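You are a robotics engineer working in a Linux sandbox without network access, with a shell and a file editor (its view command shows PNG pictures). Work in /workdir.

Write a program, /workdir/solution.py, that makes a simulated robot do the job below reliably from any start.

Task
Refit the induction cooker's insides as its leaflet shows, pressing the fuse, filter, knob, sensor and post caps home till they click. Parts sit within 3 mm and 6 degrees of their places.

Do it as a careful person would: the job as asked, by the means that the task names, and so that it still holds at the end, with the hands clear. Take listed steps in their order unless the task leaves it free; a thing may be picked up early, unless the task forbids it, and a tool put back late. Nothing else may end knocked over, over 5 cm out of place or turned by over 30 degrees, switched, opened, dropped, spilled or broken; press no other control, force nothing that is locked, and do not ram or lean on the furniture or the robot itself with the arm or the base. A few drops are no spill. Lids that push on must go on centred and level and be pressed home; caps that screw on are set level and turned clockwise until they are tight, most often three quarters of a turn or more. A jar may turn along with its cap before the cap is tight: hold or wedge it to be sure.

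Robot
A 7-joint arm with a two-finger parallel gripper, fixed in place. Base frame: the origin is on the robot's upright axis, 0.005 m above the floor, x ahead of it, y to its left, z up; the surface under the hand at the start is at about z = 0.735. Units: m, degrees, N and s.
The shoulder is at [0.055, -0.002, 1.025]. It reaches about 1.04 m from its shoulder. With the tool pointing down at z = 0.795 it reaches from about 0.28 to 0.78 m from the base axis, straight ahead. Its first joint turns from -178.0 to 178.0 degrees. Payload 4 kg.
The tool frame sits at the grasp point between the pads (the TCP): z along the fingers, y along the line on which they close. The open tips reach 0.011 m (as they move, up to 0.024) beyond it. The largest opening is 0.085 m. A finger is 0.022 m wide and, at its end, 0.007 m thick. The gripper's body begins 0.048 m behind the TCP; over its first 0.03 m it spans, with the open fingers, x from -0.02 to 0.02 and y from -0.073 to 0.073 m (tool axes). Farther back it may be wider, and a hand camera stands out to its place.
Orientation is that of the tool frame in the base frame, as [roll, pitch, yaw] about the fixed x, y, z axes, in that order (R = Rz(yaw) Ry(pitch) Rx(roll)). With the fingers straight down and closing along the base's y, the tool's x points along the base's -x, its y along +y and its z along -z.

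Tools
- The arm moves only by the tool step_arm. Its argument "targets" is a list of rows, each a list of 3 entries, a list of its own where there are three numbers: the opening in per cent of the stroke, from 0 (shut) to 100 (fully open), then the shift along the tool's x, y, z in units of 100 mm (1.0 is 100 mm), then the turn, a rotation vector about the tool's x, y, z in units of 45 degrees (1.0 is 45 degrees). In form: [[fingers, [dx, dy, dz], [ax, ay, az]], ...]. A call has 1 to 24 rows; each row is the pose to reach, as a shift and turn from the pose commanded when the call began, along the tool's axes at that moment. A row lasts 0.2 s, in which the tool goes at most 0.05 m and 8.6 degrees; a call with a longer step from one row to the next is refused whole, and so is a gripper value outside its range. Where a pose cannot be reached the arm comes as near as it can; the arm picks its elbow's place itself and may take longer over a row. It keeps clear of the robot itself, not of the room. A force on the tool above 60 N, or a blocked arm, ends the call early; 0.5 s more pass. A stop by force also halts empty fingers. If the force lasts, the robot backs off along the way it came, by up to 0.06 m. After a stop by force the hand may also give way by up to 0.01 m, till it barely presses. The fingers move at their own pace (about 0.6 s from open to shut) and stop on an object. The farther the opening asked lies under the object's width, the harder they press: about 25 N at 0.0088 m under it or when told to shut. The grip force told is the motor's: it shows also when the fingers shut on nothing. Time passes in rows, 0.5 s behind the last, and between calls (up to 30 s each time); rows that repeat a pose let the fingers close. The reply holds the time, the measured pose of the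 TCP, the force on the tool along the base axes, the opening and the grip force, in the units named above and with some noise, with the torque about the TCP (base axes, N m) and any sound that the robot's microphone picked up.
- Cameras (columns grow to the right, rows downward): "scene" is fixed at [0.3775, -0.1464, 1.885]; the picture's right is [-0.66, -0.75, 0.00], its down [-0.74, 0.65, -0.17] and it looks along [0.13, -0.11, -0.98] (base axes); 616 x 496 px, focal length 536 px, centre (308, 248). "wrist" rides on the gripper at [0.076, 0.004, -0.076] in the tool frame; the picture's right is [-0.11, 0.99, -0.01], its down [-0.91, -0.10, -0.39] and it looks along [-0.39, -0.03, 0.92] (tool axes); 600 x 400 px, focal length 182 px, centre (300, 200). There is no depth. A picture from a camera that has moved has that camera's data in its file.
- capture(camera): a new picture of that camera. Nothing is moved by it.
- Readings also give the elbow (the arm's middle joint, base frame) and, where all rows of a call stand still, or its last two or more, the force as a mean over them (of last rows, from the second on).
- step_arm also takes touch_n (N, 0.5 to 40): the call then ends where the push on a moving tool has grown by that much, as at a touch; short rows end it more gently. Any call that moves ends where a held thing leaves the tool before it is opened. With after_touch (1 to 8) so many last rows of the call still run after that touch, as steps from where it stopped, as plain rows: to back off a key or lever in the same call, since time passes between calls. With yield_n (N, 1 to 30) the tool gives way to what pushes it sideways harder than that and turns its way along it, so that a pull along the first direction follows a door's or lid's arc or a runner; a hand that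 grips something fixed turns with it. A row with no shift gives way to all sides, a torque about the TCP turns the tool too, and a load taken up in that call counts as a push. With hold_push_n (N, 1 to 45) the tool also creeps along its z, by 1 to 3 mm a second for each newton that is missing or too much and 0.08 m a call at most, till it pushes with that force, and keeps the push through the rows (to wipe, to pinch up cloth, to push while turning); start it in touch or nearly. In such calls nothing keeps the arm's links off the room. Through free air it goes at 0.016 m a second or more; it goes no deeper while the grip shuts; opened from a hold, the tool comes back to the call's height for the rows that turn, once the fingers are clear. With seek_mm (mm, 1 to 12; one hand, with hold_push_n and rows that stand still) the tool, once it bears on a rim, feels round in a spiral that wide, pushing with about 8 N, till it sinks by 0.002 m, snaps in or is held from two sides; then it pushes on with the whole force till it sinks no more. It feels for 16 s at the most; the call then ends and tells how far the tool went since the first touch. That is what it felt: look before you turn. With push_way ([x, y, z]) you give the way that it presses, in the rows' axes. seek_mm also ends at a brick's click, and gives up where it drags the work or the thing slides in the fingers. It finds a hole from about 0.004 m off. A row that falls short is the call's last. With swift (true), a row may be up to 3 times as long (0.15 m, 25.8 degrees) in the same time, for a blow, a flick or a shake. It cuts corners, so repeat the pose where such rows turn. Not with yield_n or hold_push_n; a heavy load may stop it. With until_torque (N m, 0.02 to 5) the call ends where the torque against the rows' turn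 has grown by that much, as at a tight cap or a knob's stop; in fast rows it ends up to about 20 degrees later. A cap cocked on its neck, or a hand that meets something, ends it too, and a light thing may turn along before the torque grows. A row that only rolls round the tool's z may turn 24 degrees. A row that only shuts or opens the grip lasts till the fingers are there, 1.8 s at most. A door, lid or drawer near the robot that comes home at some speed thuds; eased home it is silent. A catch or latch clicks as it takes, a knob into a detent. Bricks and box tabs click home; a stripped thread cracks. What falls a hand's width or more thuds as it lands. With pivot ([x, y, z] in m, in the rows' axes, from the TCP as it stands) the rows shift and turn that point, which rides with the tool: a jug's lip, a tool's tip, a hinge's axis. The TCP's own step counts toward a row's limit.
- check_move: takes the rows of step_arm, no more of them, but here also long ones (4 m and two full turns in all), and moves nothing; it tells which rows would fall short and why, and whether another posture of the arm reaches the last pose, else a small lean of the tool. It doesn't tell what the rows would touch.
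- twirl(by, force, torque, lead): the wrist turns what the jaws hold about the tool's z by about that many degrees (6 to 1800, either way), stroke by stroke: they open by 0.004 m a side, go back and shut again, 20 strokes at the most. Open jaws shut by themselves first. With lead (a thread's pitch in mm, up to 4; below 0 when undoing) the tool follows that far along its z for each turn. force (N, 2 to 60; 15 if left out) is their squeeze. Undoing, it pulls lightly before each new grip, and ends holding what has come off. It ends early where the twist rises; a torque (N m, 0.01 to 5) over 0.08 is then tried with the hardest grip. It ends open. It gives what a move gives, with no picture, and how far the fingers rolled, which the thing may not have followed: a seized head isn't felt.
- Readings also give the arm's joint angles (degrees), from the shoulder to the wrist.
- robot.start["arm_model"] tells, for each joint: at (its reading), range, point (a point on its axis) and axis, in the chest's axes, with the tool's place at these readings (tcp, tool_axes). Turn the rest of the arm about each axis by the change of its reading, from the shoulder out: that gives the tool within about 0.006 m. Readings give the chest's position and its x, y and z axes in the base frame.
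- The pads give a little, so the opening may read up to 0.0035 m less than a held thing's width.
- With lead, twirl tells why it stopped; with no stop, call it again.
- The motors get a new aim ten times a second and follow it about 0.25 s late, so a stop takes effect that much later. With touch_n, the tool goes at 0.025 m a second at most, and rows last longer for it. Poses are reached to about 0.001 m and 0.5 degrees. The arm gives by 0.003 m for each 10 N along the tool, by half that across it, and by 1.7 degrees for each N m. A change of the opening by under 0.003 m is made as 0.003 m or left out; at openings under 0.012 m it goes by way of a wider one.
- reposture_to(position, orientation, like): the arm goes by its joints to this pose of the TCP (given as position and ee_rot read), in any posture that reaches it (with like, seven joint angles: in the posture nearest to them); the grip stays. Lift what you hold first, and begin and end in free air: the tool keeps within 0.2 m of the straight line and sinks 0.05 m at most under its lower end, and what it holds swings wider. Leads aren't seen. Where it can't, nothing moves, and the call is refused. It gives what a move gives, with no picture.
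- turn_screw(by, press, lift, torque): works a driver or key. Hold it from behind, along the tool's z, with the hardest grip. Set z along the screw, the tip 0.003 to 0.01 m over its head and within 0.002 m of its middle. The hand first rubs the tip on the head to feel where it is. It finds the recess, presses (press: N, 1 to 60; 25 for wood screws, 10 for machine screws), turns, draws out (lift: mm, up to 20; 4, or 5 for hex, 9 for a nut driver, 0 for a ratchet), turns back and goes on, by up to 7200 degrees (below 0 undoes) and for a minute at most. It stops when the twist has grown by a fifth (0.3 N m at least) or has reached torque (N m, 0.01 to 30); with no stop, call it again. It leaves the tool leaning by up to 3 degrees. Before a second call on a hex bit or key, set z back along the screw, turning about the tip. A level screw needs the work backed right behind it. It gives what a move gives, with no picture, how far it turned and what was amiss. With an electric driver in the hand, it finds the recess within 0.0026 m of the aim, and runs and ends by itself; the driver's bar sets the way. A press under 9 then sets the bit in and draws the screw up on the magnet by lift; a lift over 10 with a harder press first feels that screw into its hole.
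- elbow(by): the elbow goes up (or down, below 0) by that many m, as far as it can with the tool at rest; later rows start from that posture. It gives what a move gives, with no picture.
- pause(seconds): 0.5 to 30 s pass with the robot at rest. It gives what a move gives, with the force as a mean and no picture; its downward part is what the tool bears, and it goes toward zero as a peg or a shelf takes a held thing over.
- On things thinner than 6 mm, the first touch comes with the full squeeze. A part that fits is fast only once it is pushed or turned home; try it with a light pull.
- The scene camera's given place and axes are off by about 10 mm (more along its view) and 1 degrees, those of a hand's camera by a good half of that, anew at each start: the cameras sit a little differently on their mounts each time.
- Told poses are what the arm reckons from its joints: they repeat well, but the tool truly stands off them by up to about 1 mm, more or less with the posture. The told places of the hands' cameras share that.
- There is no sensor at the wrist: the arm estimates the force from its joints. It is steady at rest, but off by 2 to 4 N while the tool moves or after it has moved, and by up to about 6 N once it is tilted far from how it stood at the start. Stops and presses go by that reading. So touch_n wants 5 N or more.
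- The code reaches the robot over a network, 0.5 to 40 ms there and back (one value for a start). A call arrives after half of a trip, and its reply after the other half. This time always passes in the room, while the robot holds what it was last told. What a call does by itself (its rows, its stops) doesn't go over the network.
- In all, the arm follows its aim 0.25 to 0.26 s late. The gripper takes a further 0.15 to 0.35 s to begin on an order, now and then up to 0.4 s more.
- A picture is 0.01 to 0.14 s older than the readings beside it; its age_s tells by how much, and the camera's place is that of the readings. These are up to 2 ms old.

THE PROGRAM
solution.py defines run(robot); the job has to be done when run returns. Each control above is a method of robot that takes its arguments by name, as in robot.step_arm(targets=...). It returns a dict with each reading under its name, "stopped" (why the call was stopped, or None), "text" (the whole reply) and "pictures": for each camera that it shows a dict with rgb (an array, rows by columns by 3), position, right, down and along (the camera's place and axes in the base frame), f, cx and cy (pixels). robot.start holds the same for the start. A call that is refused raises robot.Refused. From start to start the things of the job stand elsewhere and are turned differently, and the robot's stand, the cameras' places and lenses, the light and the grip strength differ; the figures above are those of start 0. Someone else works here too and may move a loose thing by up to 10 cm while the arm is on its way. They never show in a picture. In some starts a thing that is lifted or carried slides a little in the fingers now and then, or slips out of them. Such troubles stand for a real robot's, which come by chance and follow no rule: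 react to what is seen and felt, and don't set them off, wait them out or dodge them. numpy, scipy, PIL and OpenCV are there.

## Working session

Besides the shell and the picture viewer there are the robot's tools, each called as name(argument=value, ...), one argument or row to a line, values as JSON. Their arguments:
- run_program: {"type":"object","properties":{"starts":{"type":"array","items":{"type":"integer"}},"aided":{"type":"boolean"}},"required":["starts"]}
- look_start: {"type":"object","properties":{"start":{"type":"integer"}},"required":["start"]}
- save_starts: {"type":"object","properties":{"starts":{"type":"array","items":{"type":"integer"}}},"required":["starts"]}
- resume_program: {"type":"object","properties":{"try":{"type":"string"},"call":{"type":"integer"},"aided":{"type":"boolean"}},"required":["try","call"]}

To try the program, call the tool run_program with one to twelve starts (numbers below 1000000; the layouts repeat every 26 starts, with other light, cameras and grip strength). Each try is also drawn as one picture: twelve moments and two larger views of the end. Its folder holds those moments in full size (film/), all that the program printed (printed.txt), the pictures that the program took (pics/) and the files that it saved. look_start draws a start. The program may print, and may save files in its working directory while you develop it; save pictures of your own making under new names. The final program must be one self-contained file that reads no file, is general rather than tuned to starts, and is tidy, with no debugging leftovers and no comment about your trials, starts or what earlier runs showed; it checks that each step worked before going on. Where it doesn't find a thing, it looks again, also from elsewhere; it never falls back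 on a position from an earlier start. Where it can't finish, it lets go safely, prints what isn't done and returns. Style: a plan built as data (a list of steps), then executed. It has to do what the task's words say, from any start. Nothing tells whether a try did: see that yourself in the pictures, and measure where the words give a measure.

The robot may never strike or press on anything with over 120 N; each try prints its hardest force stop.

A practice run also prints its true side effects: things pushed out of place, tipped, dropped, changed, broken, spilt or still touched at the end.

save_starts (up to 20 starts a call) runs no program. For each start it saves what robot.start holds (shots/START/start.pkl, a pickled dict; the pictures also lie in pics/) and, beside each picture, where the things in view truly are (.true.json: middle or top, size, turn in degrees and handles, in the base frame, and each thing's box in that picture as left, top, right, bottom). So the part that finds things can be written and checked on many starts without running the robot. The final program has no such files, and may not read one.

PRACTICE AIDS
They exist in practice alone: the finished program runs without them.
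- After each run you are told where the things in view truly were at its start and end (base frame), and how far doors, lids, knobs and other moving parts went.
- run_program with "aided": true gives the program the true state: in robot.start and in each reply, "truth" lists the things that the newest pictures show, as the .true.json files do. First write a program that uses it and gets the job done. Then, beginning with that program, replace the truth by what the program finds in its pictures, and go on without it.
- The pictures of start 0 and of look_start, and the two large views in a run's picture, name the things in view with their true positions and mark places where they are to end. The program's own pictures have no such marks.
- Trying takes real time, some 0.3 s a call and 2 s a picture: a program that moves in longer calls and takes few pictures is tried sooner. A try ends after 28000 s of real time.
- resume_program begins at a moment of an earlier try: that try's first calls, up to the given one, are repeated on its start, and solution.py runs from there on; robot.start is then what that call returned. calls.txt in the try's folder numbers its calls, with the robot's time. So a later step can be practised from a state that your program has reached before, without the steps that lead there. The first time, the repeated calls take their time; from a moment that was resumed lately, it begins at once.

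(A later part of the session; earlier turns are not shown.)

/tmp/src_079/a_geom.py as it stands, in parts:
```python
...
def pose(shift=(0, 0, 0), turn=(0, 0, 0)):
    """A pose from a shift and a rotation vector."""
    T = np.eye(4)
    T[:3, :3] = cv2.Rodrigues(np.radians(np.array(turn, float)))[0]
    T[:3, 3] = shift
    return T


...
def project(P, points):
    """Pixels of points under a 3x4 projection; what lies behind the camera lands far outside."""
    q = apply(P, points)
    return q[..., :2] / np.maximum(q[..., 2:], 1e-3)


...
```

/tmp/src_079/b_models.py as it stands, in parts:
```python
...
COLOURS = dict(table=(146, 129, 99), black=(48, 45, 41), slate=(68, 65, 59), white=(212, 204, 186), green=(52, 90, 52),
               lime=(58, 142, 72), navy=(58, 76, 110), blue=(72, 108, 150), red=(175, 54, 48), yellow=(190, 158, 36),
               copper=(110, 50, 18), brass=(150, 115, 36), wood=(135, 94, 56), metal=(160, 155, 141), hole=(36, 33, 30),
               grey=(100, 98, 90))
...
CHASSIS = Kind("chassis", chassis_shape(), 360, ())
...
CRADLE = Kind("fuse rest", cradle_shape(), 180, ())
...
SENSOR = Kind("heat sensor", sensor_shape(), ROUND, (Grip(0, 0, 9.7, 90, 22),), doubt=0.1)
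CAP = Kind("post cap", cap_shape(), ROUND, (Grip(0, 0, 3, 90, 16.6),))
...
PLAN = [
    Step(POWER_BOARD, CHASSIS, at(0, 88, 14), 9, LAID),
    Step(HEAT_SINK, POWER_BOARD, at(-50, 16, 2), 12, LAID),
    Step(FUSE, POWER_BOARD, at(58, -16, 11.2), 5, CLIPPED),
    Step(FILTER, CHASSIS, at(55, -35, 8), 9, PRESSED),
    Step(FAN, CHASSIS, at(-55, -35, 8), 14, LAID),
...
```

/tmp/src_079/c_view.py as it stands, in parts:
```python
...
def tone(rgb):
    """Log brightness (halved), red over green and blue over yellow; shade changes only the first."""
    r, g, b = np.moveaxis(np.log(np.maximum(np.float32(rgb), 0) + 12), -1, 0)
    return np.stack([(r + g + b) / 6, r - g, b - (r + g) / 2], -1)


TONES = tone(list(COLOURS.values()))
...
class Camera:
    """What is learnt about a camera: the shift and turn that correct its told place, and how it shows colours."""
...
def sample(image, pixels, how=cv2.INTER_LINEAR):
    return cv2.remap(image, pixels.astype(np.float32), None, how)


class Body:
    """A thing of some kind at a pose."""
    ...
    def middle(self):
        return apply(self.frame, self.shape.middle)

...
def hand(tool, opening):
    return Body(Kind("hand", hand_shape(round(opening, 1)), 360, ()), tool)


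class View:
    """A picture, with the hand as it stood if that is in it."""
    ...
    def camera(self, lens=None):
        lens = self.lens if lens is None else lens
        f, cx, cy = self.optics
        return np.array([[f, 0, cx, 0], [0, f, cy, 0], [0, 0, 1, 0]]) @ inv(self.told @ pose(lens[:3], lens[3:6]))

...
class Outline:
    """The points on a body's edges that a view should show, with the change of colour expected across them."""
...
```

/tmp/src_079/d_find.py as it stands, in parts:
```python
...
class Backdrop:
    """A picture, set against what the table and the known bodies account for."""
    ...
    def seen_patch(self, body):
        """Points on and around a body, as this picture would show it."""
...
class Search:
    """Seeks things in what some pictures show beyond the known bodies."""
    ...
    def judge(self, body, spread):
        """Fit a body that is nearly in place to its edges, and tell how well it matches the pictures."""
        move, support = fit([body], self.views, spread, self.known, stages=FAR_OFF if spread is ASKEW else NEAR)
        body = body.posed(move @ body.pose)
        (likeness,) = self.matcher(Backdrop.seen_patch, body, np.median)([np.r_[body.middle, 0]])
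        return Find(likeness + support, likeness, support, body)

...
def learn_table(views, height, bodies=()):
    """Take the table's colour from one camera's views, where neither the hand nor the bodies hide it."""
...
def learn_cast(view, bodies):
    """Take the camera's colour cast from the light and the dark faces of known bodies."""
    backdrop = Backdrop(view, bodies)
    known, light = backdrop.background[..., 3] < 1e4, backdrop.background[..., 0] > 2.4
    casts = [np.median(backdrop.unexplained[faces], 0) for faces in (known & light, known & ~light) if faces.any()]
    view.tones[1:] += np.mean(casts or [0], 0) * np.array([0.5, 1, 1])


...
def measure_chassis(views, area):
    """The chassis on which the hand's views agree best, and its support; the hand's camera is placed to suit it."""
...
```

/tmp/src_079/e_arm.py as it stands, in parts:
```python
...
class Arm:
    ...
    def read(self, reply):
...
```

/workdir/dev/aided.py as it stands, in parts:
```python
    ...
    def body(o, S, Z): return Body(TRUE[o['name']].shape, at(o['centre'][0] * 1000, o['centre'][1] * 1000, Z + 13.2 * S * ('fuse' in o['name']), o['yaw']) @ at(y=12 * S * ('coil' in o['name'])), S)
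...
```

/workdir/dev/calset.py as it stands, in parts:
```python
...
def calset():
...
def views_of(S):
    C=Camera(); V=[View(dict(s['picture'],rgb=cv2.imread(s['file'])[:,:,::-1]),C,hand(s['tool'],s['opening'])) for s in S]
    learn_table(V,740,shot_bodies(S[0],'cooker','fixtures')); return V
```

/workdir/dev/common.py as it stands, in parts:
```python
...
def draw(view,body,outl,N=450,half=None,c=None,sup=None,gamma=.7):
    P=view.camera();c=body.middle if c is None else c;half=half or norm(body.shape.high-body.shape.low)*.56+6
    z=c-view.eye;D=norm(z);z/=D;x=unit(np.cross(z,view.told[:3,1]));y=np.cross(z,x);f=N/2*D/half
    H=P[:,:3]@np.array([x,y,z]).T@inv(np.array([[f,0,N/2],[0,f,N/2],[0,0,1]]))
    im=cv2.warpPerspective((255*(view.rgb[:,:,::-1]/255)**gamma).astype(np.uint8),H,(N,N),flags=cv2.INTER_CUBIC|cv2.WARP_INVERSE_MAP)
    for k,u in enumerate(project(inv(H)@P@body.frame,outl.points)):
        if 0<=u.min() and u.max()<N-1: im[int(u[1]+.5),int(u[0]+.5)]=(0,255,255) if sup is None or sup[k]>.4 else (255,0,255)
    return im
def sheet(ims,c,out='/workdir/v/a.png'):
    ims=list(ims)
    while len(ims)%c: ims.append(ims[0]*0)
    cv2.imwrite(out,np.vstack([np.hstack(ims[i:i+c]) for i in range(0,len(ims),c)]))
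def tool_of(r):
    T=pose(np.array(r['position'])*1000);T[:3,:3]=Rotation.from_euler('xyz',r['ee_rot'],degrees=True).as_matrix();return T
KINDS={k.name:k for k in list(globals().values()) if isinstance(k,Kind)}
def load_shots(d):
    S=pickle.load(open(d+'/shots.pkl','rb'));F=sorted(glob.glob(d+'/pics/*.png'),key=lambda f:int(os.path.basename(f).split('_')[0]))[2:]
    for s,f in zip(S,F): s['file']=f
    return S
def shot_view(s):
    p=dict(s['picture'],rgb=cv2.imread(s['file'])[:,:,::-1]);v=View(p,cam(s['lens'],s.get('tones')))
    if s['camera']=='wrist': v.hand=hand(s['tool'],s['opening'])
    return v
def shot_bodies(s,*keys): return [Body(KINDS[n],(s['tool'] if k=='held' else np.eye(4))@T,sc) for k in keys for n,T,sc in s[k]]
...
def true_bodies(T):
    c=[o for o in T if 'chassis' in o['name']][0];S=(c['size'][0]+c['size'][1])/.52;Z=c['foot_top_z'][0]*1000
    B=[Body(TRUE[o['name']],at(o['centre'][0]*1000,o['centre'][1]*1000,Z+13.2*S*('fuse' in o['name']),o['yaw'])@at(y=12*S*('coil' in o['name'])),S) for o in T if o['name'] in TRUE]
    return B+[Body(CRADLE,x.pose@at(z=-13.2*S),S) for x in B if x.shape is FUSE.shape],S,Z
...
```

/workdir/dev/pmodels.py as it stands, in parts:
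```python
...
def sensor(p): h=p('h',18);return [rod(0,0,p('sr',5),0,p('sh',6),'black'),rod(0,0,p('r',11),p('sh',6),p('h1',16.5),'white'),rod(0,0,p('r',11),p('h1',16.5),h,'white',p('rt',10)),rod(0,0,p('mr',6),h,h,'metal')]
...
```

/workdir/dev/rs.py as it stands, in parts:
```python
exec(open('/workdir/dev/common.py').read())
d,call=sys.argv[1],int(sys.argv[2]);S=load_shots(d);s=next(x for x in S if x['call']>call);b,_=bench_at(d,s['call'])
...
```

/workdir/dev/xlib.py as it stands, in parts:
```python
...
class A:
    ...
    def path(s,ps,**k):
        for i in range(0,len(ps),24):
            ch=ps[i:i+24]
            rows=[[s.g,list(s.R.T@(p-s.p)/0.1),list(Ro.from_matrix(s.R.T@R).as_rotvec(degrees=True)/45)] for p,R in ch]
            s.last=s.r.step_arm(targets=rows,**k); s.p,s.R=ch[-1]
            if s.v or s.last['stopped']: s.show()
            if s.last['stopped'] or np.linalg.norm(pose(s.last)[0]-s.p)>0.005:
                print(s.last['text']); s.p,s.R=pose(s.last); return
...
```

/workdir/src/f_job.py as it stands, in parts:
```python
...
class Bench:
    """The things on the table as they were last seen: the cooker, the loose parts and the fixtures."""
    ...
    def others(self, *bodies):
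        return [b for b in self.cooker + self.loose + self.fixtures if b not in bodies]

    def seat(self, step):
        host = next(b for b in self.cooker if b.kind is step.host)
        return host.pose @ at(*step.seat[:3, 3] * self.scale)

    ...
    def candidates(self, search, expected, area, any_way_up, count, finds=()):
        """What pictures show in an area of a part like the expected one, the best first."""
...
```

```bash
cd /workdir && export OMP_NUM_THREADS=1 && cat > /tmp/s.py <<'E'
exec(open('/workdir/dev/common.py').read())
d='runs/080_start156116/pics'
F=sorted(glob.glob(d+'/*.png'),key=lambda f:int(os.path.basename(f).split('_')[0]))
sel=[f for f in F if 320<=int(os.path.basename(f).split('_')[0])<=420]
print([os.path.basename(f)[:-4] for f in F[95:150]])
ims=[]
for f in F[96:126]:
    im=cv2.resize(cv2.imread(f),(300,200)); cv2.putText(im,os.path.basename(f)[:-4],(3,14),0,.5,(0,255,255),1); ims.append(im)
sheet(ims,5,'/workdir/v/f1.png')
E
python3 /tmp/s.py
```

```text
['430_wrist', '433_wrist', '442_wrist', '447_wrist', '451_wrist', '454_wrist', '457_wrist', '460_wrist', '466_wrist', '469_wrist', '477_wrist', '484_wrist', '487_wrist', '491_wrist', '494_scene', '497_wrist', '500_wrist', '504_wrist', '507_scene', '510_wrist', '513_wrist', '517_wrist', '520_scene', '522_scene', '525_wrist', '529_wrist', '533_wrist', '537_wrist', '542_wrist', '546_wrist', '550_wrist', '554_wrist', '559_wrist', '563_wrist', '566_wrist', '569_wrist', '573_wrist', '578_scene', '580_scene', '583_wrist', '587_wrist', '591_wrist', '595_wrist', '599_wrist', '604_wrist', '608_wrist', '612_wrist', '616_wrist', '620_wrist', '624_wrist', '627_wrist', '631_wrist', '635_scene', '637_scene', '640_wrist']
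```

View /workdir/v/f1.png

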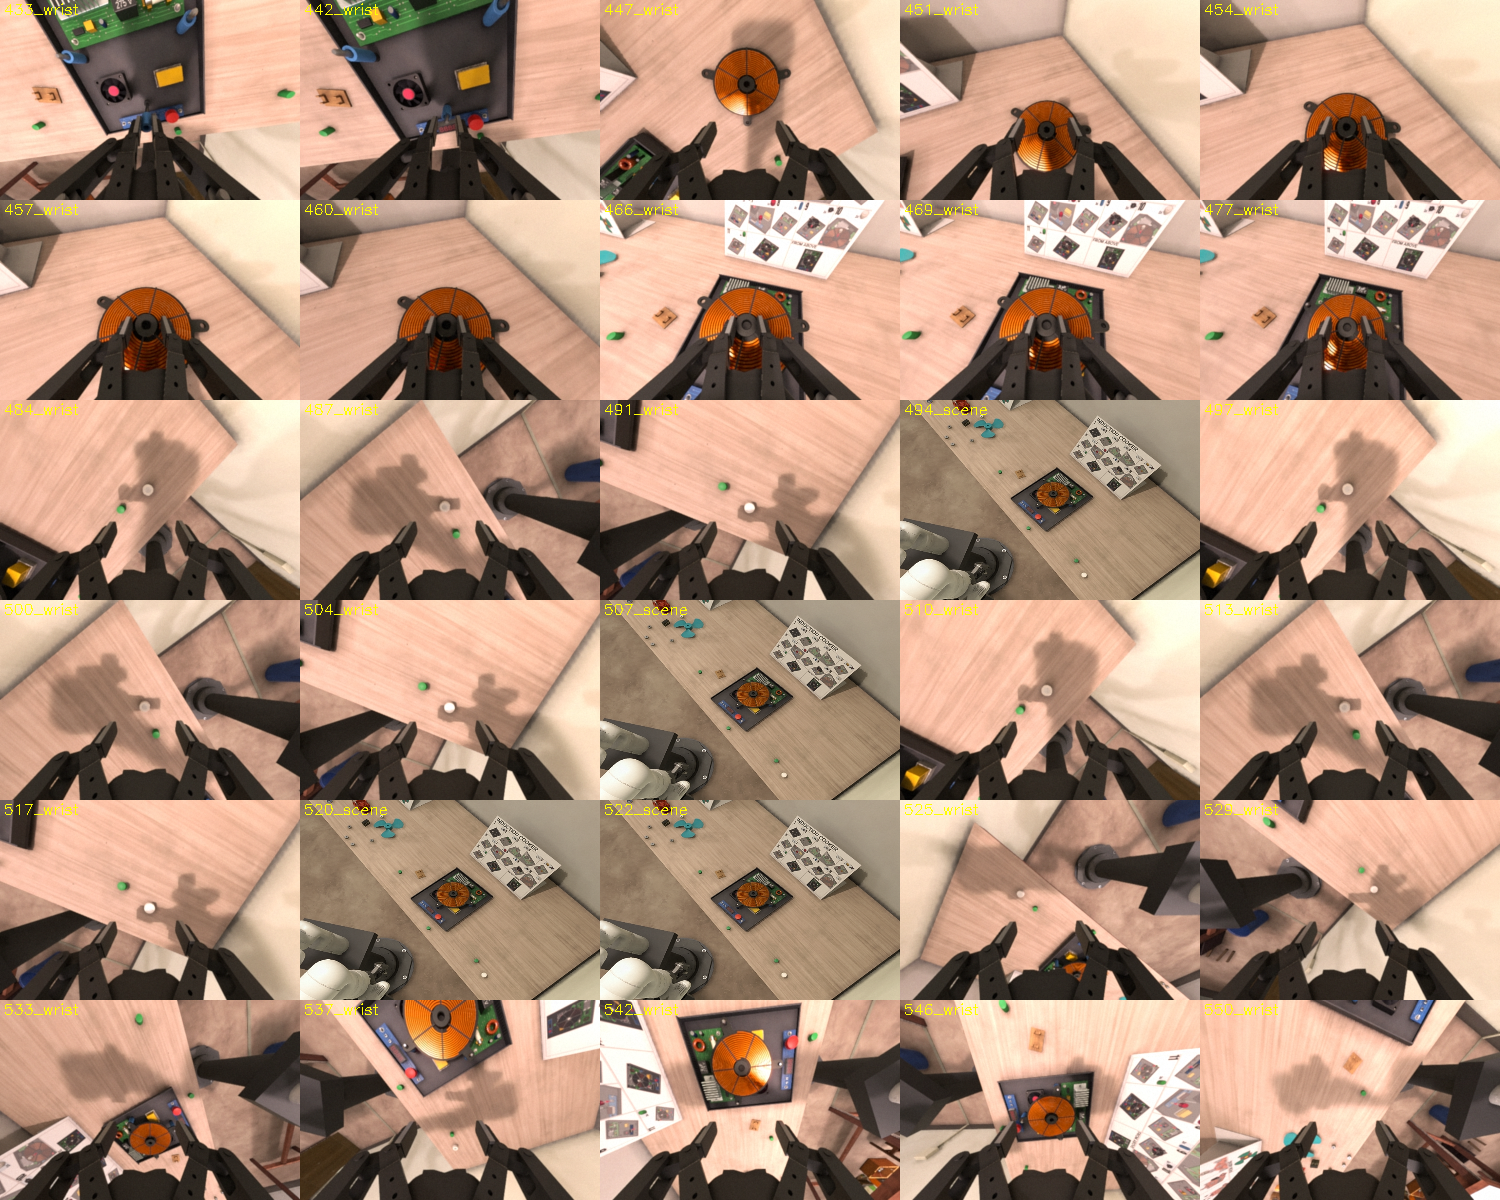

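save_starts(
  starts=[156116],
)

```text
shots/156116: start.pkl, pics/000_scene.true.json, pics/000_wrist.true.json
```

```bash
cd /workdir && export OMP_NUM_THREADS=1 && nproc && ls src dev && ls runs/080_start156116/pics | grep png | head -14 | tr '\n' ' '; ls -d runs/*/shots.pkl | wc -l; grep -n "note(" src/*.py | cut -c1-200
```

```text
1
dev:
aided.py
ba.py
bd.sh
bs.sh
build.sh
cal1.py
cal2.py
calset.py
calt.py
clips.py
common.py
crop.py
drop.py
dropped.py
ed.py
endcheck.py
expo.py
f_job_old.txt
final.sh
fl.sh
fu.py
fu10.py
fu11.py
fu2.py
fu3.py
fu4.py
fu5.py
fu6.py
fu7.py
fu8.py
fu9.py
fz.sh
hand1.py
hand2.py
hooks.py
hs.py
jt.py
lay.py
leaf.py
leaf2.py
leaf3.py
lf3.py
lfset.py
lint.py
marg.py
marg2.py
mk.py
mont.py
ortho.py
ov.py
ovf.py
pmodels.py
pr.py
pr2.py
refine.py
res.py
rs.py
sheet.py
short.py
show.py
sl.py
st.py
sum.py
t0.py
t1.py
t10.py
t11.py
t12.py
t13.py
t14.py
t2.py
t3.py
t3s.py
t4.py
t5.py
t6.py
t7.py
t8.py
t9.py
tab.py
tones.py
x1.py
x2.py
xlib.py

src:
a_geom.py
b_models.py
c_view.py
d_find.py
e_arm.py
f_job.py
000_scene.png 000_wrist.png 004_scene.png 009_wrist.png 013_wrist.png 017_wrist.png 020_wrist.png 024_wrist.png 028_wrist.png 032_scene.png 039_wrist.png 043_wrist.png 047_wrist.png 050_wrist.png 203
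src/d_find.py:284:            note('hole', eye[2] > 0, np.median(ring) - np.percentile(middle, 25))
src/d_find.py:379:                note('calibration', view.lens, trial[0].pose[:3, 3], turn_of(trial[0].pose), trial[0].scale, trial[1])
src/e_arm.py:113:        note('lowered', (self.pose - goal)[:3, 3], self.force[2] - self.unloaded[2])
src/e_arm.py:144:                note('pressed', force, self.pose[:3, 3], self.force)
src/f_job.py:103:        note('cooker', apply(move, chassis.middle) - chassis.middle, turn_of(move)[2], *[f.support for f in fits])
src/f_job.py:165:                    note('survey', kind.name, np.array(find[1:3]), find.body.middle, find.body.pose[2, :3])
src/f_job.py:179:        note('leaflet', np.array(find[1:3]), find.body.middle, find.body.scale)
src/f_job.py:231:            note('hold', least, len(goals), best is not None and (options[best][1:], polar(here(best)[1] @ options[best].tool)))
src/f_job.py:245:        note('pressing', min(c[0] for c in choices))
src/f_job.py:371:        note('straighten', self.arm.joints)
src/f_job.py:410:        note('rough', np.array(finds[0][1:3]), rough.middle, rough.scale)
src/f_job.py:437:        note('scene lens', self.scene.lens)
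src/f_job.py:467:        note('located', np.array(finds[0][:3]), finds[0].body.middle, finds[0].body.pose[2, :3])
src/f_job.py:479:                note('inspect', np.array(find[:3]), find.body.middle - part.middle, find.body.pose[2, :3], true_offset(find.body, np.eye(3)))
src/f_job.py:494:            note('examine', np.array(find[:3]), part.pose[2, :3], true_offset(part, np.eye(3)))
src/f_job.py:501:        note('track', part.middle, support)
src/f_job.py:529:        note('held', slide[2], tilt, support, self.grip_support, self.arm.opening, true_offset(part, level[:3, :3]))
src/f_job.py:556:        note('width', arm.opening, hold.width)
src/f_job.py:600:        note('aside', polar(goal), (goal @ self.held.pose)[2, :3])
src/f_job.py:636:            note('rubbed', (arm.pose - goal)[:3, 3], arm.force)
src/f_job.py:713:            note('seated', close.body.middle - part.middle, off, close.likeness, free.support, close.support)
src/f_job.py:768:                note('TROUBLE', trouble)
src/f_job.py:785:            note('=====', steps[0].kind.name)
```

```bash
cd /workdir && export OMP_NUM_THREADS=1 && cat > dev/r116.py <<'E'
exec(open('/workdir/dev/common.py').read())
d='runs/080_start156116/pics'
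st=pickle.load(open('shots/156116/start.pkl','rb'));T=json.load(open('shots/156116/pics/000_scene.true.json'))['things']
B,S,Z=true_bodies(T)
def cam_pose(p): return View(dict(p,rgb=np.zeros((2,2,3))),Camera()).told
mount=inv(tool_of(st))@cam_pose(st['pictures']['wrist'])
W=Camera()
def wv(n,opening=85):
    p=json.load(open(f'{d}/{n:03d}_wrist.json'));p['rgb']=cv2.imread(f'{d}/{n:03d}_wrist.png')[:,:,::-1]
    return View(p,W,hand(cam_pose(p)@inv(mount),opening))
ch=next(b for b in B if b.kind is CHASSIS);sensor=next(b for b in B if b.kind is SENSOR)
views=[wv(n) for n in (9,13,17,20,24,28)]
learn_table(views,740,[ch])
if os.path.exists('/tmp/c116.pkl'):
    P,sc,W.lens[:]=pickle.load(open('/tmp/c116.pkl','rb'));chassis=Body(CHASSIS,P,sc)
else:
    chassis,sup=measure_chassis(views,partial(disc,ch.foot,140));print(sup)
    pickle.dump((chassis.pose,chassis.scale,W.lens),open('/tmp/c116.pkl','wb'))
learn_cast(views[0],[chassis])
bench=Bench();bench.cooker=[chassis];bench.table=chassis.pose[2,3];bench.scale=chassis.scale
bench.loose=[b for b in B if b.kind is CAP]
E
cat > /tmp/s.py <<'E'
exec(open('/workdir/dev/r116.py').read())
print('lens',W.lens,chassis.middle-ch.middle,chassis.scale,S)
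print(dict(zip(COLOURS,W.tones.round(2).tolist())))
V=[wv(n) for n in (484,487,491)]
for vs,r,a in ((V[:1],25,False),(V,150,True)):
    fs=bench.candidates(Search(vs,bench.others()),sensor,partial(disc,np.r_[sensor.middle[:2],bench.table],r),a,6)
    for f in fs[:4]: print(len(vs),np.array(f[:3]),f.body.middle-sensor.middle,f.body.pose[2,:3])
ims=[]
for v in V:
    f=Search([v],bench.others()).judge(sensor,sensor.play);print('true',np.array(f[:3]),f.body.middle-sensor.middle)
    p=Backdrop(v,[]).seen_patch(f.body);px=project(v.camera(),p.points+f.body.middle);t=tone(sample(v.rgb,px[None]))[0]
    print(' inside',np.median(t[p.inside],0),'outside',np.median(t[~p.inside],0))
    o=Outline(f.body,v);ims.append(draw(v,f.body,o,half=30,gamma=1))
sheet(ims,3,'/workdir/v/f2.png')
E
time python3 /tmp/s.py
```

```text
0.42863249028879113
lens [ 2.75  2.9  -8.63  0.01  0.28  0.21] [ 0.34  0.84 -1.04] 1.0736963783850422 1.071153846153846
{'table': [2.6700000762939453, 0.23000000417232513, -0.25999999046325684], 'black': [2.0799999237060547, 0.12999999523162842, -0.10999999940395355], 'slate': [2.2300000190734863, 0.11999999731779099, -0.10999999940395355], 'white': [2.740000009536743, 0.11999999731779099, -0.11999999731779099], 'green': [2.2200000286102295, -0.38999998569488525, -0.23999999463558197], 'lime': [2.3499999046325684, -0.7099999785423279, -0.2199999988079071], 'navy': [2.319999933242798, -0.15000000596046448, 0.4300000071525574], 'blue': [2.450000047683716, -0.2800000011920929, 0.4699999988079071], 'red': [2.309999942779541, 1.1200000047683716, -0.6299999952316284], 'yellow': [2.450000047683716, 0.25, -1.3600000143051147], 'copper': [2.119999885559082, 0.7599999904632568, -1.0800000429153442], 'brass': [2.359999895095825, 0.3199999928474426, -1.1100000143051147], 'wood':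 [2.369999885559082, 0.4099999964237213, -0.6200000047683716], 'metal': [2.609999895095825, 0.10999999940395355, -0.10999999940395355], 'hole': [1.9600000381469727, 0.14000000059604645, -0.10999999940395355], 'grey': [2.4000000953674316, 0.10000000149011612, -0.10000000149011612]}
1 [0.9  0.43 0.57] [ 0.78 -0.07 -1.09] [-0.  0.  1.]
3 [0.83 0.42 0.5 ] [ 0.75 -0.09 -1.09] [-0.  0.  1.]
3 [0.75 0.43 0.52] [ 0.83 -0.05 -1.09] [ 0.04 -0.    1.  ]
3 [0.74 0.43 0.52] [ 0.95  0.19 -1.08] [0.06 0.04 1.  ]
3 [0.74 0.42 0.52] [ 0.37  0.88 -1.13] [-0.04  0.18  0.98]
true [1.   0.43 0.57] [ 0.77 -0.07 -0.  ]
 inside [ 2.63  0.14 -0.18] outside [ 2.39  0.23 -0.27]
true [0.82 0.42 0.4 ] [ 0.39 -0.1  -0.  ]
 inside [ 2.6   0.14 -0.18] outside [ 2.39  0.24 -0.27]
true [0.89 0.43 0.46] [ 1.25 -0.28 -0.  ]
 inside [ 2.77  0.03 -0.07] outside [ 2.44  0.24 -0.26]
real	0m32.397s
user	0m33.694s
sys	0m0.954s
```

View /workdir/v/f2.png

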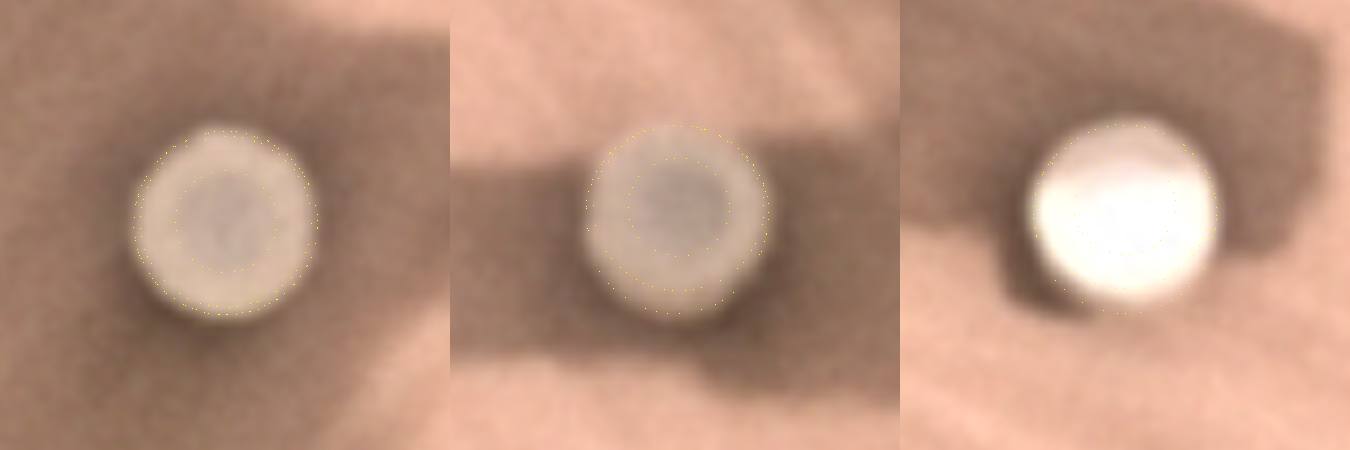

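```bash
cd /workdir && for f in tones marg marg2 calset calt; do echo "--- $f"; cat dev/$f.py | cut -c1-260 | head -40; done; ls /tmp/*.pkl; ls -d runs/0[5-7]*/shots.pkl | cut -c6-8 | uniq -c | tr '\n' ' '
```

```text
--- tones
exec(open('/workdir/dev/common.py').read())
from collections import defaultdict
D=defaultdict(list)
def add(v,B,Z,tag):
    H,W=v.rgb.shape[:2];px=np.mgrid[:H,:W][::-1].reshape(2,-1).T.astype(float);t=tone(v.rgb).reshape(-1,3)
    d,o,c,n=v.trace(px,B+([v.hand] if v.hand else []));r=v.rays(px);p=v.eye+r*((Z-v.eye[2])/r[:,2:])-SHOULDER
    R=norm(p[:,:2],axis=1);A=heading(p.T);m=(o<0)&(R>520)&(R<800)&(A>-75)&(A<-15)&(r[:,2]<0)
    if m.sum()<500: return
    tab=np.median(t[m],0);D[tag,'table'].append(np.r_[tab,tab])
    lab=((o+1)*40+c*2+(n[:,2]>.7)).reshape(H,W).astype(np.float32);core=(cv2.erode(lab,np.ones((3,3)))==cv2.dilate(lab,np.ones((3,3)))).ravel()
    for k,b in enumerate(B):
        for cc in np.unique(c[o==k]):
          for up in(0,1):
            m=(o==k)&(c==cc)&((n[:,2]>.7)==up)&(core|(b.shape is HEAT_SINK.shape))
            if m.sum()>max(3,.04*(o==k).sum()) and (up or tag=='w'): x=np.median(t[m],0);D[tag,NAMES[id(b.shape)]+' '+list(COLOURS)[cc]+' side'*(1-up)].append(np.r_[x,x-tab])
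for k in range(32):
    st,T,lens=start_shot(k);B,S,Z=true_bodies(T);add(View(st['pictures']['scene'],lens),B,Z,'s')
for d in('007_start7','010_start2','010_start3','010_start6'):
    for s in load_shots('runs/'+d)[8:60:6]:
        if s['camera']=='wrist': add(shot_view(s),shot_bodies(s,'cooker','loose','fixtures','held'),s['table'],'w')
def rgb(t): l,a,b=t;m=l-b/3;return np.round(np.exp([m+a/2,m-a/2,m+b])-12).astype(int)
for k in sorted(D,key=lambda k:k[::-1]):
    x=np.array(D[k])
    if len(x)>7: print(*k,len(x),rgb(np.median(x,0)[:3]),x.std(0)[:3],'rel',np.median(x,0)[3:],x.std(0)[3:])
--- marg
exec(open('/workdir/dev/common.py').read())
import re
for d in sys.argv[1:]:
    t=open(d+'/log.txt').read().split('=====')[1:]
    out=[]
    for step,txt in zip(PLAN,t):
        call=int(re.search(r'\[(\d+) \d+\] track',txt)[1])
        b,v=bench_at(d,call)
        part=[x for x in b.loose if x.kind is step.kind][-1]; P=part.pose.copy()
        way=unit((part.middle-SHOULDER)*(1,1,0)); H=holds(part.kind,b.scale,False)
        res=[]
        for out_by in (0,10,20,30,50):
            part.pose=shifted(P,way*out_by)
            h,_=b.choose(part,H,[b.seats(step)])
            res.append(('d' if h.opening-h.width>9 else 'n') if h else 'r' if any(b.best_pose(x,part,[part.pose@T for T in symmetries(part.kind)])[0]<np.inf for x in H) else 'X')
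        if set(res)!={'d'}: out.append(step.kind.name+':'+''.join(res))
    print(d,int(d.split('start')[1])%26,out,flush=True)
--- marg2
exec(open('/workdir/dev/common.py').read())
import re
for d in sys.argv[1:]:
    txt=open(d+'/log.txt').read().split('=====')[3]; step=PLAN[2]
    call=int(re.search(r'\[(\d+) \d+\] track',txt)[1])
    b,v=bench_at(d,call)
    part=[x for x in b.loose if x.kind is step.kind][-1]; cr=[x for x in b.fixtures if x.kind is CRADLE][0]; C=cr.pose.copy(); P=C@at(z=FUSE_HEIGHT*b.scale)
    way=unit((part.middle-SHOULDER)*(1,1,0)); H=holds(part.kind,b.scale,False)
    res=[]
    for out_by in (-10,0,3,6,10,15,20,30):
        part.pose=shifted(P,way*out_by); cr.pose=shifted(C,way*out_by)
        h,_=b.choose(part,H,[b.seats(step)])
        res.append((('d' if h.opening-h.width>9 else 'n')+'%d'%round(angle(part.pose[:3,2],UP))) if h else 'r' if any(b.best_pose(x,part,[part.pose@T for T in symmetries(part.kind)])[0]<np.inf for x in H) else 'X')
    print(d,int(d.split('start')[1])%26,res,flush=True)
--- calset
exec(open('/workdir/dev/common.py').read())
def calset():
    out={}
    for d in sorted(glob.glob('/workdir/runs/0*_start*')):
        if not os.path.exists(d+'/shots.pkl') or int(os.path.basename(d)[:3])<20: continue
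        try: S=load_shots(d)
        except Exception: continue
        if len(S)>8 and [s['camera'] for s in S[:8]]==['scene']+['wrist']*6+['scene'] and S[0]['call']<6 and all('file' in s for s in S[:8]) and 'scene' in S[0]['file'] and 'scene' in S[7]['file']:
            k=int(d.split('start')[1]); f=f'/workdir/shots/{k}/pics/000_scene.true.json'
            T=json.load(open(f))['things'] if os.path.exists(f) else S[0].get('truth') or (out.get(k) or (0,None))[1]
            out[k]=(S[1:7],T)
    return out
def views_of(S):
    C=Camera(); V=[View(dict(s['picture'],rgb=cv2.imread(s['file'])[:,:,::-1]),C,hand(s['tool'],s['opening'])) for s in S]
    learn_table(V,740,shot_bodies(S[0],'cooker','fixtures')); return V
--- calt
exec(open('/workdir/dev/calset.py').read())
import inspect,re
CS=pickle.load(open('/tmp/calset.pkl','rb'))
src=open('/workdir/src/d_find.py').read(); src=src[src.index('def lens_from_chassis'):src.index('def measure_chassis')]
VAR=[src,src.replace('(v.hand, 6)','(pads(v.hand), 6)'),src.replace('(v.hand, 6)','(pads(v.hand), 3)'),src.replace('(v.hand, 6)','(pads(v.hand), 15)')]
out={}
for k,(S,T) in CS.items():
    views=views_of(S);fs=lens_from_fingers(views);l0=views[0].lens.copy()
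    later=pickle.load(open(os.path.dirname(os.path.dirname(S[0]['file']))+'/shots.pkl','rb'))
    old=shot_bodies(later[7],'cooker')[0]; oldlens=next(s['lens'] for s in later[8:] if s['camera']=='wrist')
    tr=None
    if T:
        B,sc,Z=true_bodies(T);tr=[b for b in B if b.kind is CHASSIS][0];tr=np.r_[tr.pose[:3,3],100*sc]
    row=[np.r_[old.pose[:3,3],100*old.scale,0,oldlens]]
    for v in VAR:
        exec(v);views[0].lens[:]=l0
        c,s=lens_from_chassis(views,old);row.append(np.r_[c.pose[:3,3],100*c.scale,s,views[0].lens])
    out[k]=(tr,np.array(row),fs,l0)
pickle.dump(out,open('/tmp/calt.pkl','wb'))
/tmp/a.pkl
/tmp/b.pkl
/tmp/c116.pkl
/tmp/calset.pkl
/tmp/calt.pkl
/tmp/cases.pkl
/tmp/lfset.pkl
/tmp/lo.pkl
/tmp/seat.pkl
      3 052       4 053       1 054       1 055       4 056       4 057       3 058       3 059       2 060      12 061      12 062       2 063      12 069       2 075      10 076       2 077       1 078       8 079 
```

```bash
cd /workdir && export OMP_NUM_THREADS=1 && cat > dev/inspset.py <<'E'
exec(open('/workdir/dev/calset.py').read())
import re
CS=calset();out=[]
for k,(S6,T) in CS.items():
    d=os.path.dirname(os.path.dirname(S6[0]['file']))
    if not os.path.exists(d+'/log.txt'): continue
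    S=load_shots(d);V=views_of(S6);chassis=shot_bodies(S[7],'cooker')
    V[0].lens[:]=next(s['lens'] for s in S[8:] if s['camera']=='wrist')
    learn_cast(V[0],chassis+shot_bodies(S[7],'fixtures'));tones=V[0].tones.copy()
    L=open(d+'/log.txt').read().split('=====')[1:];cases=[]
    for step,txt in zip(PLAN,L):
        m=re.search(r'\[(\d+) \d+\] inspect',txt);t=re.search(r'\[(\d+) \d+\] track',txt)
        if not m or not t: continue
        i=[j for j,s in enumerate(S) if s['call']==int(m[1])];j=[j for j,s in enumerate(S) if s['call']==int(t[1])]
        if not i or not j or 'file' not in S[j[0]]: continue
        s,nx=S[i[0]],S[j[0]]
        part=nx['loose'][-1]
        if part[0]!=step.kind.name or norm((part[1]-s['tool'])[:2,3])>75: continue
        cases.append((dict(s,tones=tones,truth=None),part))
    out.append((k,d,tones,cases))
pickle.dump(out,open('/tmp/inspset.pkl','wb'));print(len(out),sum(len(o[3]) for o in out))
E
time python3 dev/inspset.py
cat > /tmp/s.py <<'E'
exec(open('/workdir/dev/common.py').read())
D=pickle.load(open('/tmp/inspset.pkl','rb'));rows=[]
for k,d,tones,cases in D:
    for s,(n,T,sc) in cases:
        if n!='heat sensor': continue
        v=shot_view(s);b=Body(SENSOR,T,sc);f=Search([v],shot_bodies(s,'cooker','loose','fixtures')).judge(b,b.play)
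        p=Backdrop(v,[]).seen_patch(f.body);t=tone(sample(v.rgb,project(v.camera(),p.points+f.body.middle)[None]))[0]
        rows.append([k,tones[0,0],*(tones[3]-tones[0]),*(np.median(t[p.inside],0)-np.median(t[~p.inside],0)),f.likeness,f.support,f.score-.1])
R=np.array(rows);R=R[np.argsort(R[:,-1])]
print(len(R));print(R[:22]);print(np.percentile(R,[5,25,50,75,95],axis=0));print(np.corrcoef(R[:,2],R[:,5])[0,1],np.corrcoef(R[:,3],R[:,6])[0,1],np.corrcoef(R[:,4],R[:,7])[0,1])
E
time python3 /tmp/s.py
```

```text
107 1484
98
[[    48.        2.53      0.18     -0.1       0.14      0.2      -0.11      0.15      0.15      0.7       0.75]
 [    46.        2.5       0.18     -0.03      0.23      0.24     -0.03      0.19      0.24      0.71      0.85]
 [    44.        2.37      0.29     -0.02      0.15      0.35     -0.03      0.12      0.34      0.66      0.9 ]
 [    25.        2.52      0.2      -0.09      0.11      0.22     -0.07      0.11      0.46      0.59      0.96]
 [    32.        2.52      0.22     -0.17      0.14      0.22     -0.14      0.09      0.32      0.76      0.98]
 [    43.        2.46      0.25     -0.        0.15      0.32     -0.        0.13      0.54      0.63      1.07]
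 [    72.        2.59      0.11     -0.1       0.04      0.23     -0.1       0.02      0.54      0.67      1.11]
 [    64.        2.51      0.14     -0.04      0.14      0.19     -0.04      0.12      0.59      0.63      1.12]
 [    40.        2.66      0.11     -0.07      0.1       0.22     -0.06      0.09      0.53      0.69      1.12]
 [    69.        2.54      0.18     -0.06      0.1       0.31     -0.05      0.06      0.59      0.64      1.13]
 [104065.        2.52      0.13     -0.09      0.09      0.24     -0.08      0.08      0.56      0.68      1.15]
 [ 20257.        2.51      0.18     -0.05      0.13      0.3      -0.05      0.13      0.57      0.68      1.15]
 [    47.        2.52      0.16     -0.01      0.19      0.27      0.01      0.16      0.66      0.61      1.17]
 [ 40009.        2.58      0.11     -0.01      0.15      0.19     -0.01      0.12      0.55      0.72      1.17]
 [    28.        2.67      0.08     -0.        0.16      0.15     -0.01      0.18      0.63      0.66      1.2 ]
 [104034.        2.5       0.2      -0.01      0.18      0.29     -0.01      0.15      0.72      0.58      1.2 ]
 [    37.        2.57      0.15     -0.08      0.13      0.23     -0.09      0.11      0.65      0.66      1.21]
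 [    45.        2.55      0.17     -0.04      0.12      0.2      -0.05      0.1       0.64      0.69      1.23]
 [104096.        2.43      0.27     -0.11      0.12      0.24     -0.12      0.08      0.77      0.57      1.24]
 [    71.        2.6       0.12     -0.05      0.14      0.22     -0.04      0.1       0.6       0.74      1.24]
 [    53.        2.44      0.22     -0.08      0.03      0.32     -0.11      0.04      0.71      0.64      1.25]
 [   104.        2.55      0.2      -0.1       0.08      0.2      -0.1       0.02      0.71      0.64      1.25]]
[[    29.85      2.34      0.12     -0.15      0.08      0.19     -0.14      0.05      0.52      0.59      1.06]
 [    50.25      2.41      0.18     -0.1       0.13      0.22     -0.1       0.1       0.69      0.65      1.26]
 [ 20070.5       2.48      0.22     -0.07      0.16      0.25     -0.06      0.14      0.76      0.68      1.31]
 [ 40017.        2.52      0.26     -0.04      0.23      0.29     -0.04      0.18      0.81      0.71      1.39]
 [130004.05      2.61      0.29     -0.01      0.29      0.35     -0.01      0.25      0.87      0.74      1.45]]
0.4515250900330494 0.9615807468887991 0.9319977369187107
real	0m18.465s
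user	0m15.519s
sys	0m0.406s

real	0m10.631s
user	0m9.469s
sys	0m0.726s
```

```bash
cd /workdir && export OMP_NUM_THREADS=1 && cat > /tmp/s.py <<'E'
exec(open('/workdir/dev/common.py').read())
from collections import defaultdict
D=pickle.load(open('/tmp/inspset.pkl','rb'));rows=defaultdict(list)
def v1(t):
    t=t.copy();t[0,0]=min(t[0,0],TONES[0,0]+t[3,0]-TONES[3,0]);return t
def v2(t):
    t=t.copy();t[1:,0]+=max(0,(t[0,0]-TONES[0,0])-(t[3,0]-TONES[3,0]));return t
def v3(t):
    t=t.copy();t[3,0]=max(t[3,0],t[0,0]+.23);return t
def v4(t):
    t=t.copy();t[[3,13],0]+=max(0,t[0,0]+.23-t[3,0]);return t
ims=[]
for k,d,tones,cases in D:
    for s,(n,T,sc) in cases:
        r=[];v=shot_view(s);b=Body(KINDS[n],T,sc)
        if n in('sleeve','post cap') and k%3: continue
        for var in (lambda t:t,v1,v2,v3,v4):
            v.tones=var(tones)
            if r and np.allclose(v.tones,tones): r.append(r[0]);continue
            f=Search([v],shot_bodies(s,'cooker','loose','fixtures')).judge(b,b.play);r.append(f.score-b.kind.doubt)
        rows[n].append(r)
        if n=='heat sensor' and k in (48,46,44,25,32,43): ims.append(draw(v,f.body,Outline(f.body,v),N=250,half=30,gamma=1))
for n,R in rows.items():
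    R=np.array(R);print('%-14s'%n,len(R),'min',R.min(0),'p5',np.percentile(R,5,axis=0),'p25',np.percentile(R,25,axis=0),'<1.1',(R<1.1).sum(0))
sheet(ims,6,'/workdir/v/f3.png')
E
time python3 /tmp/s.py
```

```text
power board    98 min [0.73 0.73 0.73 0.74 0.74] p5 [1.13 1.13 1.13 1.13 1.13] p25 [1.42 1.42 1.42 1.42 1.42] <1.1 [5 5 5 5 5]
heat sink      106 min [0.98 0.99 0.99 0.98 0.99] p5 [1.11 1.17 1.16 1.11 1.16] p25 [1.33 1.38 1.38 1.33 1.38] <1.1 [5 3 3 5 3]
fuse           103 min [0.98 1.04 1.04 1.03 1.04] p5 [1.07 1.13 1.12 1.11 1.13] p25 [1.18 1.22 1.22 1.21 1.22] <1.1 [10  2  2  2  2]
filter         99 min [0.76 0.76 0.76 0.76 0.76] p5 [1.07 1.07 1.07 1.07 1.07] p25 [1.41 1.42 1.42 1.41 1.41] <1.1 [7 7 7 7 7]
fan            99 min [0.73 0.73 0.73 0.73 0.73] p5 [1.25 1.25 1.24 1.25 1.25] p25 [1.55 1.55 1.55 1.55 1.55] <1.1 [2 2 2 2 2]
display board  98 min [0.85 0.85 0.85 0.85 0.85] p5 [1.22 1.22 1.22 1.22 1.22] p25 [1.57 1.56 1.56 1.57 1.57] <1.1 [4 4 4 4 4]
knob           99 min [0.91 0.92 0.92 0.91 0.91] p5 [1.32 1.32 1.32 1.32 1.32] p25 [1.51 1.51 1.51 1.51 1.51] <1.1 [3 3 3 3 3]
coil           92 min [0.68 0.68 0.68 0.68 0.68] p5 [0.89 0.89 0.89 0.89 0.89] p25 [1.24 1.24 1.24 1.24 1.24] <1.1 [8 8 8 8 8]
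heat sensor    98 min [0.75 0.78 0.76 0.77 0.76] p5 [1.06 1.06 1.06 1.06 1.06] p25 [1.26 1.3  1.3  1.29 1.3 ] <1.1 [6 6 6 6 6]
sleeve         95 min [0.77 0.77 0.77 0.77 0.77] p5 [1.26 1.26 1.26 1.26 1.26] p25 [1.36 1.36 1.36 1.36 1.36] <1.1 [4 3 3 4 4]
post cap       95 min [0.64 0.64 0.64 0.64 0.64] p5 [1.25 1.25 1.25 1.25 1.25] p25 [1.41 1.41 1.41 1.41 1.41] <1.1 [4 4 4 4 4]
real	3m58.544s
user	3m41.314s
sys	0m11.931s
```

View /workdir/v/f3.png

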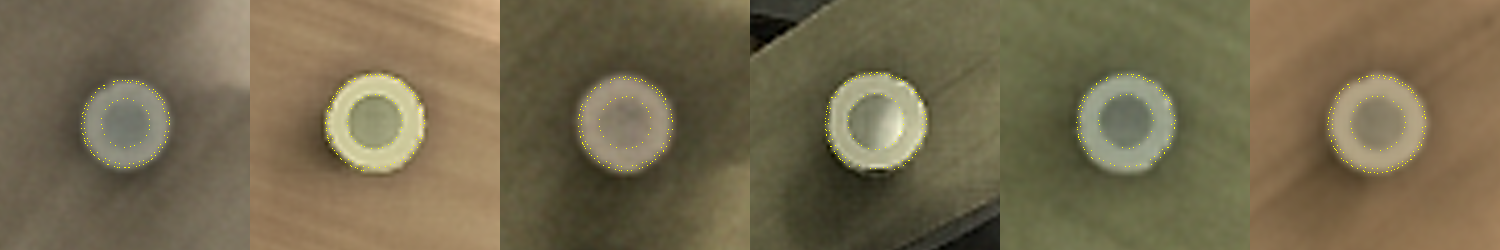

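```bash
cd /workdir && export OMP_NUM_THREADS=1 && cat > /tmp/s.py <<'E'
exec(open('/workdir/dev/r116.py').read())
def v1(t):
    t=t.copy();t[0,0]=min(t[0,0],TONES[0,0]+t[3,0]-TONES[3,0]);return t
D=pickle.load(open('/tmp/inspset.pkl','rb'));R=[]
for k,dd,tones,cases in D:
    for s,(n,T_,sc) in cases:
        if n!='heat sensor': continue
        v=shot_view(s);b=Body(SENSOR,T_,sc);r=[k]
        known=[o for o in shot_bodies(s,'cooker','loose','fixtures') if not(o.kind is SENSOR)]
        for var in (lambda t:t,v1):
            v.tones=var(tones);r.append(Search([v],known).judge(b,b.play).score-.1)
        R.append(r)
R=np.array(R);print(R[np.argsort(R[:,1])][:8].T,R.min(0))
calls=[l.split() for l in open('runs/080_start156116/calls.txt')]
N=sorted(int(os.path.basename(f).split('_')[0]) for f in glob.glob(d+'/*_wrist.png'));N=[n for n in N if n>=484]
low=[n for n in N if json.load(open(f'{d}/{n:03d}_wrist.json'))['position'][2]<.995]
bench.cooker=[chassis]
for step in PLAN[:11]: bench.cooker.append(Body(step.kind,bench.seat(step),bench.scale))
bench.fixtures=[b for b in B if b.kind is CRADLE]
t0=W.tones.copy();print(len(low),low)
for i in range(0,len(low)-2,3):
    V=[wv(n) for n in low[i:i+3]];spot=np.r_[np.mean([v.hand.pose[:2,3] for v in V[1:]],0),bench.table];o=[]
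    for t in (t0,v1(t0)):
        W.tones[:]=t
        fs=bench.candidates(Search(V,bench.others()),sensor,partial(disc,spot,150),True,6)
        o+=[np.array(fs[0][:3]),round(norm(fs[0].body.middle-sensor.middle))] if fs else [None]
    print(low[i],spot[:2].round(),*o,flush=True)
fs=bench.candidates(Search([wv(484)],bench.others()),sensor,partial(disc,np.r_[sensor.middle[:2],bench.table],25),False,6);print('single',np.array(fs[0][:3]))
E
time python3 /tmp/s.py; grep -B1 -h "TROUBLE.*not where" runs/0[5-7]*/log.txt | cut -c1-120 | grep -v '^--' | head -40
```

```text
[[    72.       64.       40.       69.   104065.    20257.       47.    40009.  ]
 [     1.11      1.12      1.12      1.13      1.15      1.15      1.17      1.17]
 [     1.36      1.27      1.39      1.24      1.36      1.24      1.27      1.35]] [25.    1.11  1.24]
36 [484, 487, 491, 497, 500, 504, 510, 513, 517, 566, 569, 573, 624, 627, 631, 682, 685, 690, 739, 742, 746, 797, 800, 804, 853, 856, 860, 910, 913, 917, 967, 970, 974, 1023, 1026, 1030]
484 [  69. -643.] [0.83 0.42 0.5 ] 1 [1.1 0.7 0.5] 1
497 [  69. -643.] [0.8  0.42 0.48] 1 [1.09 0.71 0.48] 1
510 [  69. -643.] [0.84 0.43 0.51] 1 [1.11 0.7  0.51] 1
566 [ 563. -132.] [0.41 0.46 0.1 ] 729 [0.29 0.38 0.05] 726
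624 [776.  93.] [0.7  0.61 0.19] 1001 [0.57 0.52 0.15] 1003
682 [ 230. -358.] [0.53 0.62 0.12] 369 [0.53 0.62 0.12] 369
739 [676. 183.] [0.62 0.49 0.23] 1107 [0.63 0.52 0.21] 1106
797 [  69. -643.] [0.84 0.43 0.51] 2 [1.19 0.78 0.51] 2
853 [ 150. -584.] [0.75 0.43 0.42] 1 [0.98 0.68 0.41] 1
910 [ 475. -243.] [0.52 0.62 0.11] 556 [0.39 0.46 0.06] 696
967 [ 404. -539.] [0.54 0.49 0.24] 480 [0.54 0.49 0.24] 480
1023 [744. 230.] [0.72 0.57 0.25] 1039 [0.64 0.55 0.19] 1040
single [1.26 0.8  0.56]
[426 67] inspect [0.92 0.72 0.29] [-74.6  -60.66   6.92] [-0.  0.  1.] (array([ -80.4 , -180.  ,  -28.62]), 0)
[426 67] TROUBLE the fuse is not where it was seen
[406 113] inspect [0.21 0.17 0.04] [-79.86 -19.85   0.  ] [-0. -0.  1.] 
[406 113] TROUBLE the power board is not where it was seen
[602 95] inspect [0.44 0.54 0.14] [-111.94  -75.93   23.95] [-1.  0.  0.] 
[602 95] TROUBLE the heat sensor is not where it was seen
[52 71] inspect [0.97 0.73 0.24] [ 1.33 -4.06 -0.19] [-0. -0.  1.] (array([ 0.67,  1.26, -2.25]), 0)
[52 71] TROUBLE the power board is not where it was seen
[394 138] inspect [0.88 0.68 0.31] [-1.23 -5.44 10.25] [0.14 0.48 0.86] (array([  0.89,  -0.47, -12.99]), 0)
[394 138] TROUBLE the fuse is not where it was seen
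[502 171] inspect [0.81 0.68 0.13] [-122.66   37.75    0.  ] [ 0. -0.  1.] (array([126.66, -39.75,  -1.7 ]), 0)
[502 171] TROUBLE the fuse is not where it was seen
[525 185] inspect [0.72 0.68 0.24] [-65.55 -81.71  -0.66] [ 0.06 -0.15  0.99] (array([ 34.01, 385.96, -20.57]), 0)
[525 185] TROUBLE the fuse is not where it was seen
[563 221] inspect [0.63 0.58 0.05] [144.02 -61.54   4.52] [ 0. -0.  1.] 
[563 221] TROUBLE the fuse is not where it was seen
[608 270] inspect [0.71 0.56 0.25] [-9.62 52.25 -4.19] [ 0. -0.  1.] (array([  7.13, 270.68, -20.56]), 0)
[608 270] TROUBLE the fuse is not where it was seen
[663 330] inspect [0.81 0.68 0.13] [44.25 50.39  0.  ] [-0.  0.  1.] (array([  11.03, -107.8 ,   -1.7 ]), 0)
[663 330] TROUBLE the fuse is not where it was seen
[720 395] inspect [0.84 0.7  0.13] [53.91 42.43  0.  ] [0. 0. 1.] (array([ 71.33, -81.51,  -1.7 ]), 0)
[720 395] TROUBLE the fuse is not where it was seen
[773 456] inspect [0.85 0.72 0.13] [-65.02 -12.24   0.  ] [-0. -0.  1.] (array([127.96, -39.25,  -1.7 ]), 0)
[773 456] TROUBLE the fuse is not where it was seen
[830 503] inspect [0.84 0.7  0.14] [-23.11 -16.19   0.  ] [-0.  0.  1.] (array([128.89, -37.8 ,  -1.7 ]), 0)
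[830 503] TROUBLE the fuse is not where it was seen
[870 529] inspect [0.31 0.22 0.09] [ -30.37 -105.9     0.  ] [-0. -0.  1.] (array([651.03, 350.67,  -1.7 ]), 0)
[870 529] TROUBLE the fuse is not where it was seen
[931 583] inspect [0.91 0.68 0.23] [-43.07 -32.64   8.87] [-0.    0.27  0.96] (array([129.52, -37.24, -10.58]), 0)
[931 583] TROUBLE the fuse is not where it was seen
[553 172] inspect [0.81 0.71 0.11] [  0.12 -33.69  25.04] [0. 0. 1.] 
[553 172] TROUBLE the coil is not where it was seen
[615 187] inspect [0.9  0.82 0.2 ] [-10.2    6.01   6.95] [ 0.09 -0.24  0.97] 
[615 187] TROUBLE the coil is not where it was seen
[666 197] survey coil [0.75 0.24] [ 376.67 -593.24  768.44] [-0.  0.  1.]
[677 201] TROUBLE the coil is not where it was seen
[728 211] survey coil [0.74 0.24] [ 353.31 -633.03  743.47] [-0. -0.  1.]
[739 214] TROUBLE the coil is not where it was seen
[854 242] inspect [0.78 0.76 0.13] [-22.62  -6.14   4.45] [-0.01  0.04  1.  ] 
[854 242] TROUBLE the coil is not where it was seen
real	4m11.612s
user	3m52.759s
sys	0m54.752s
```

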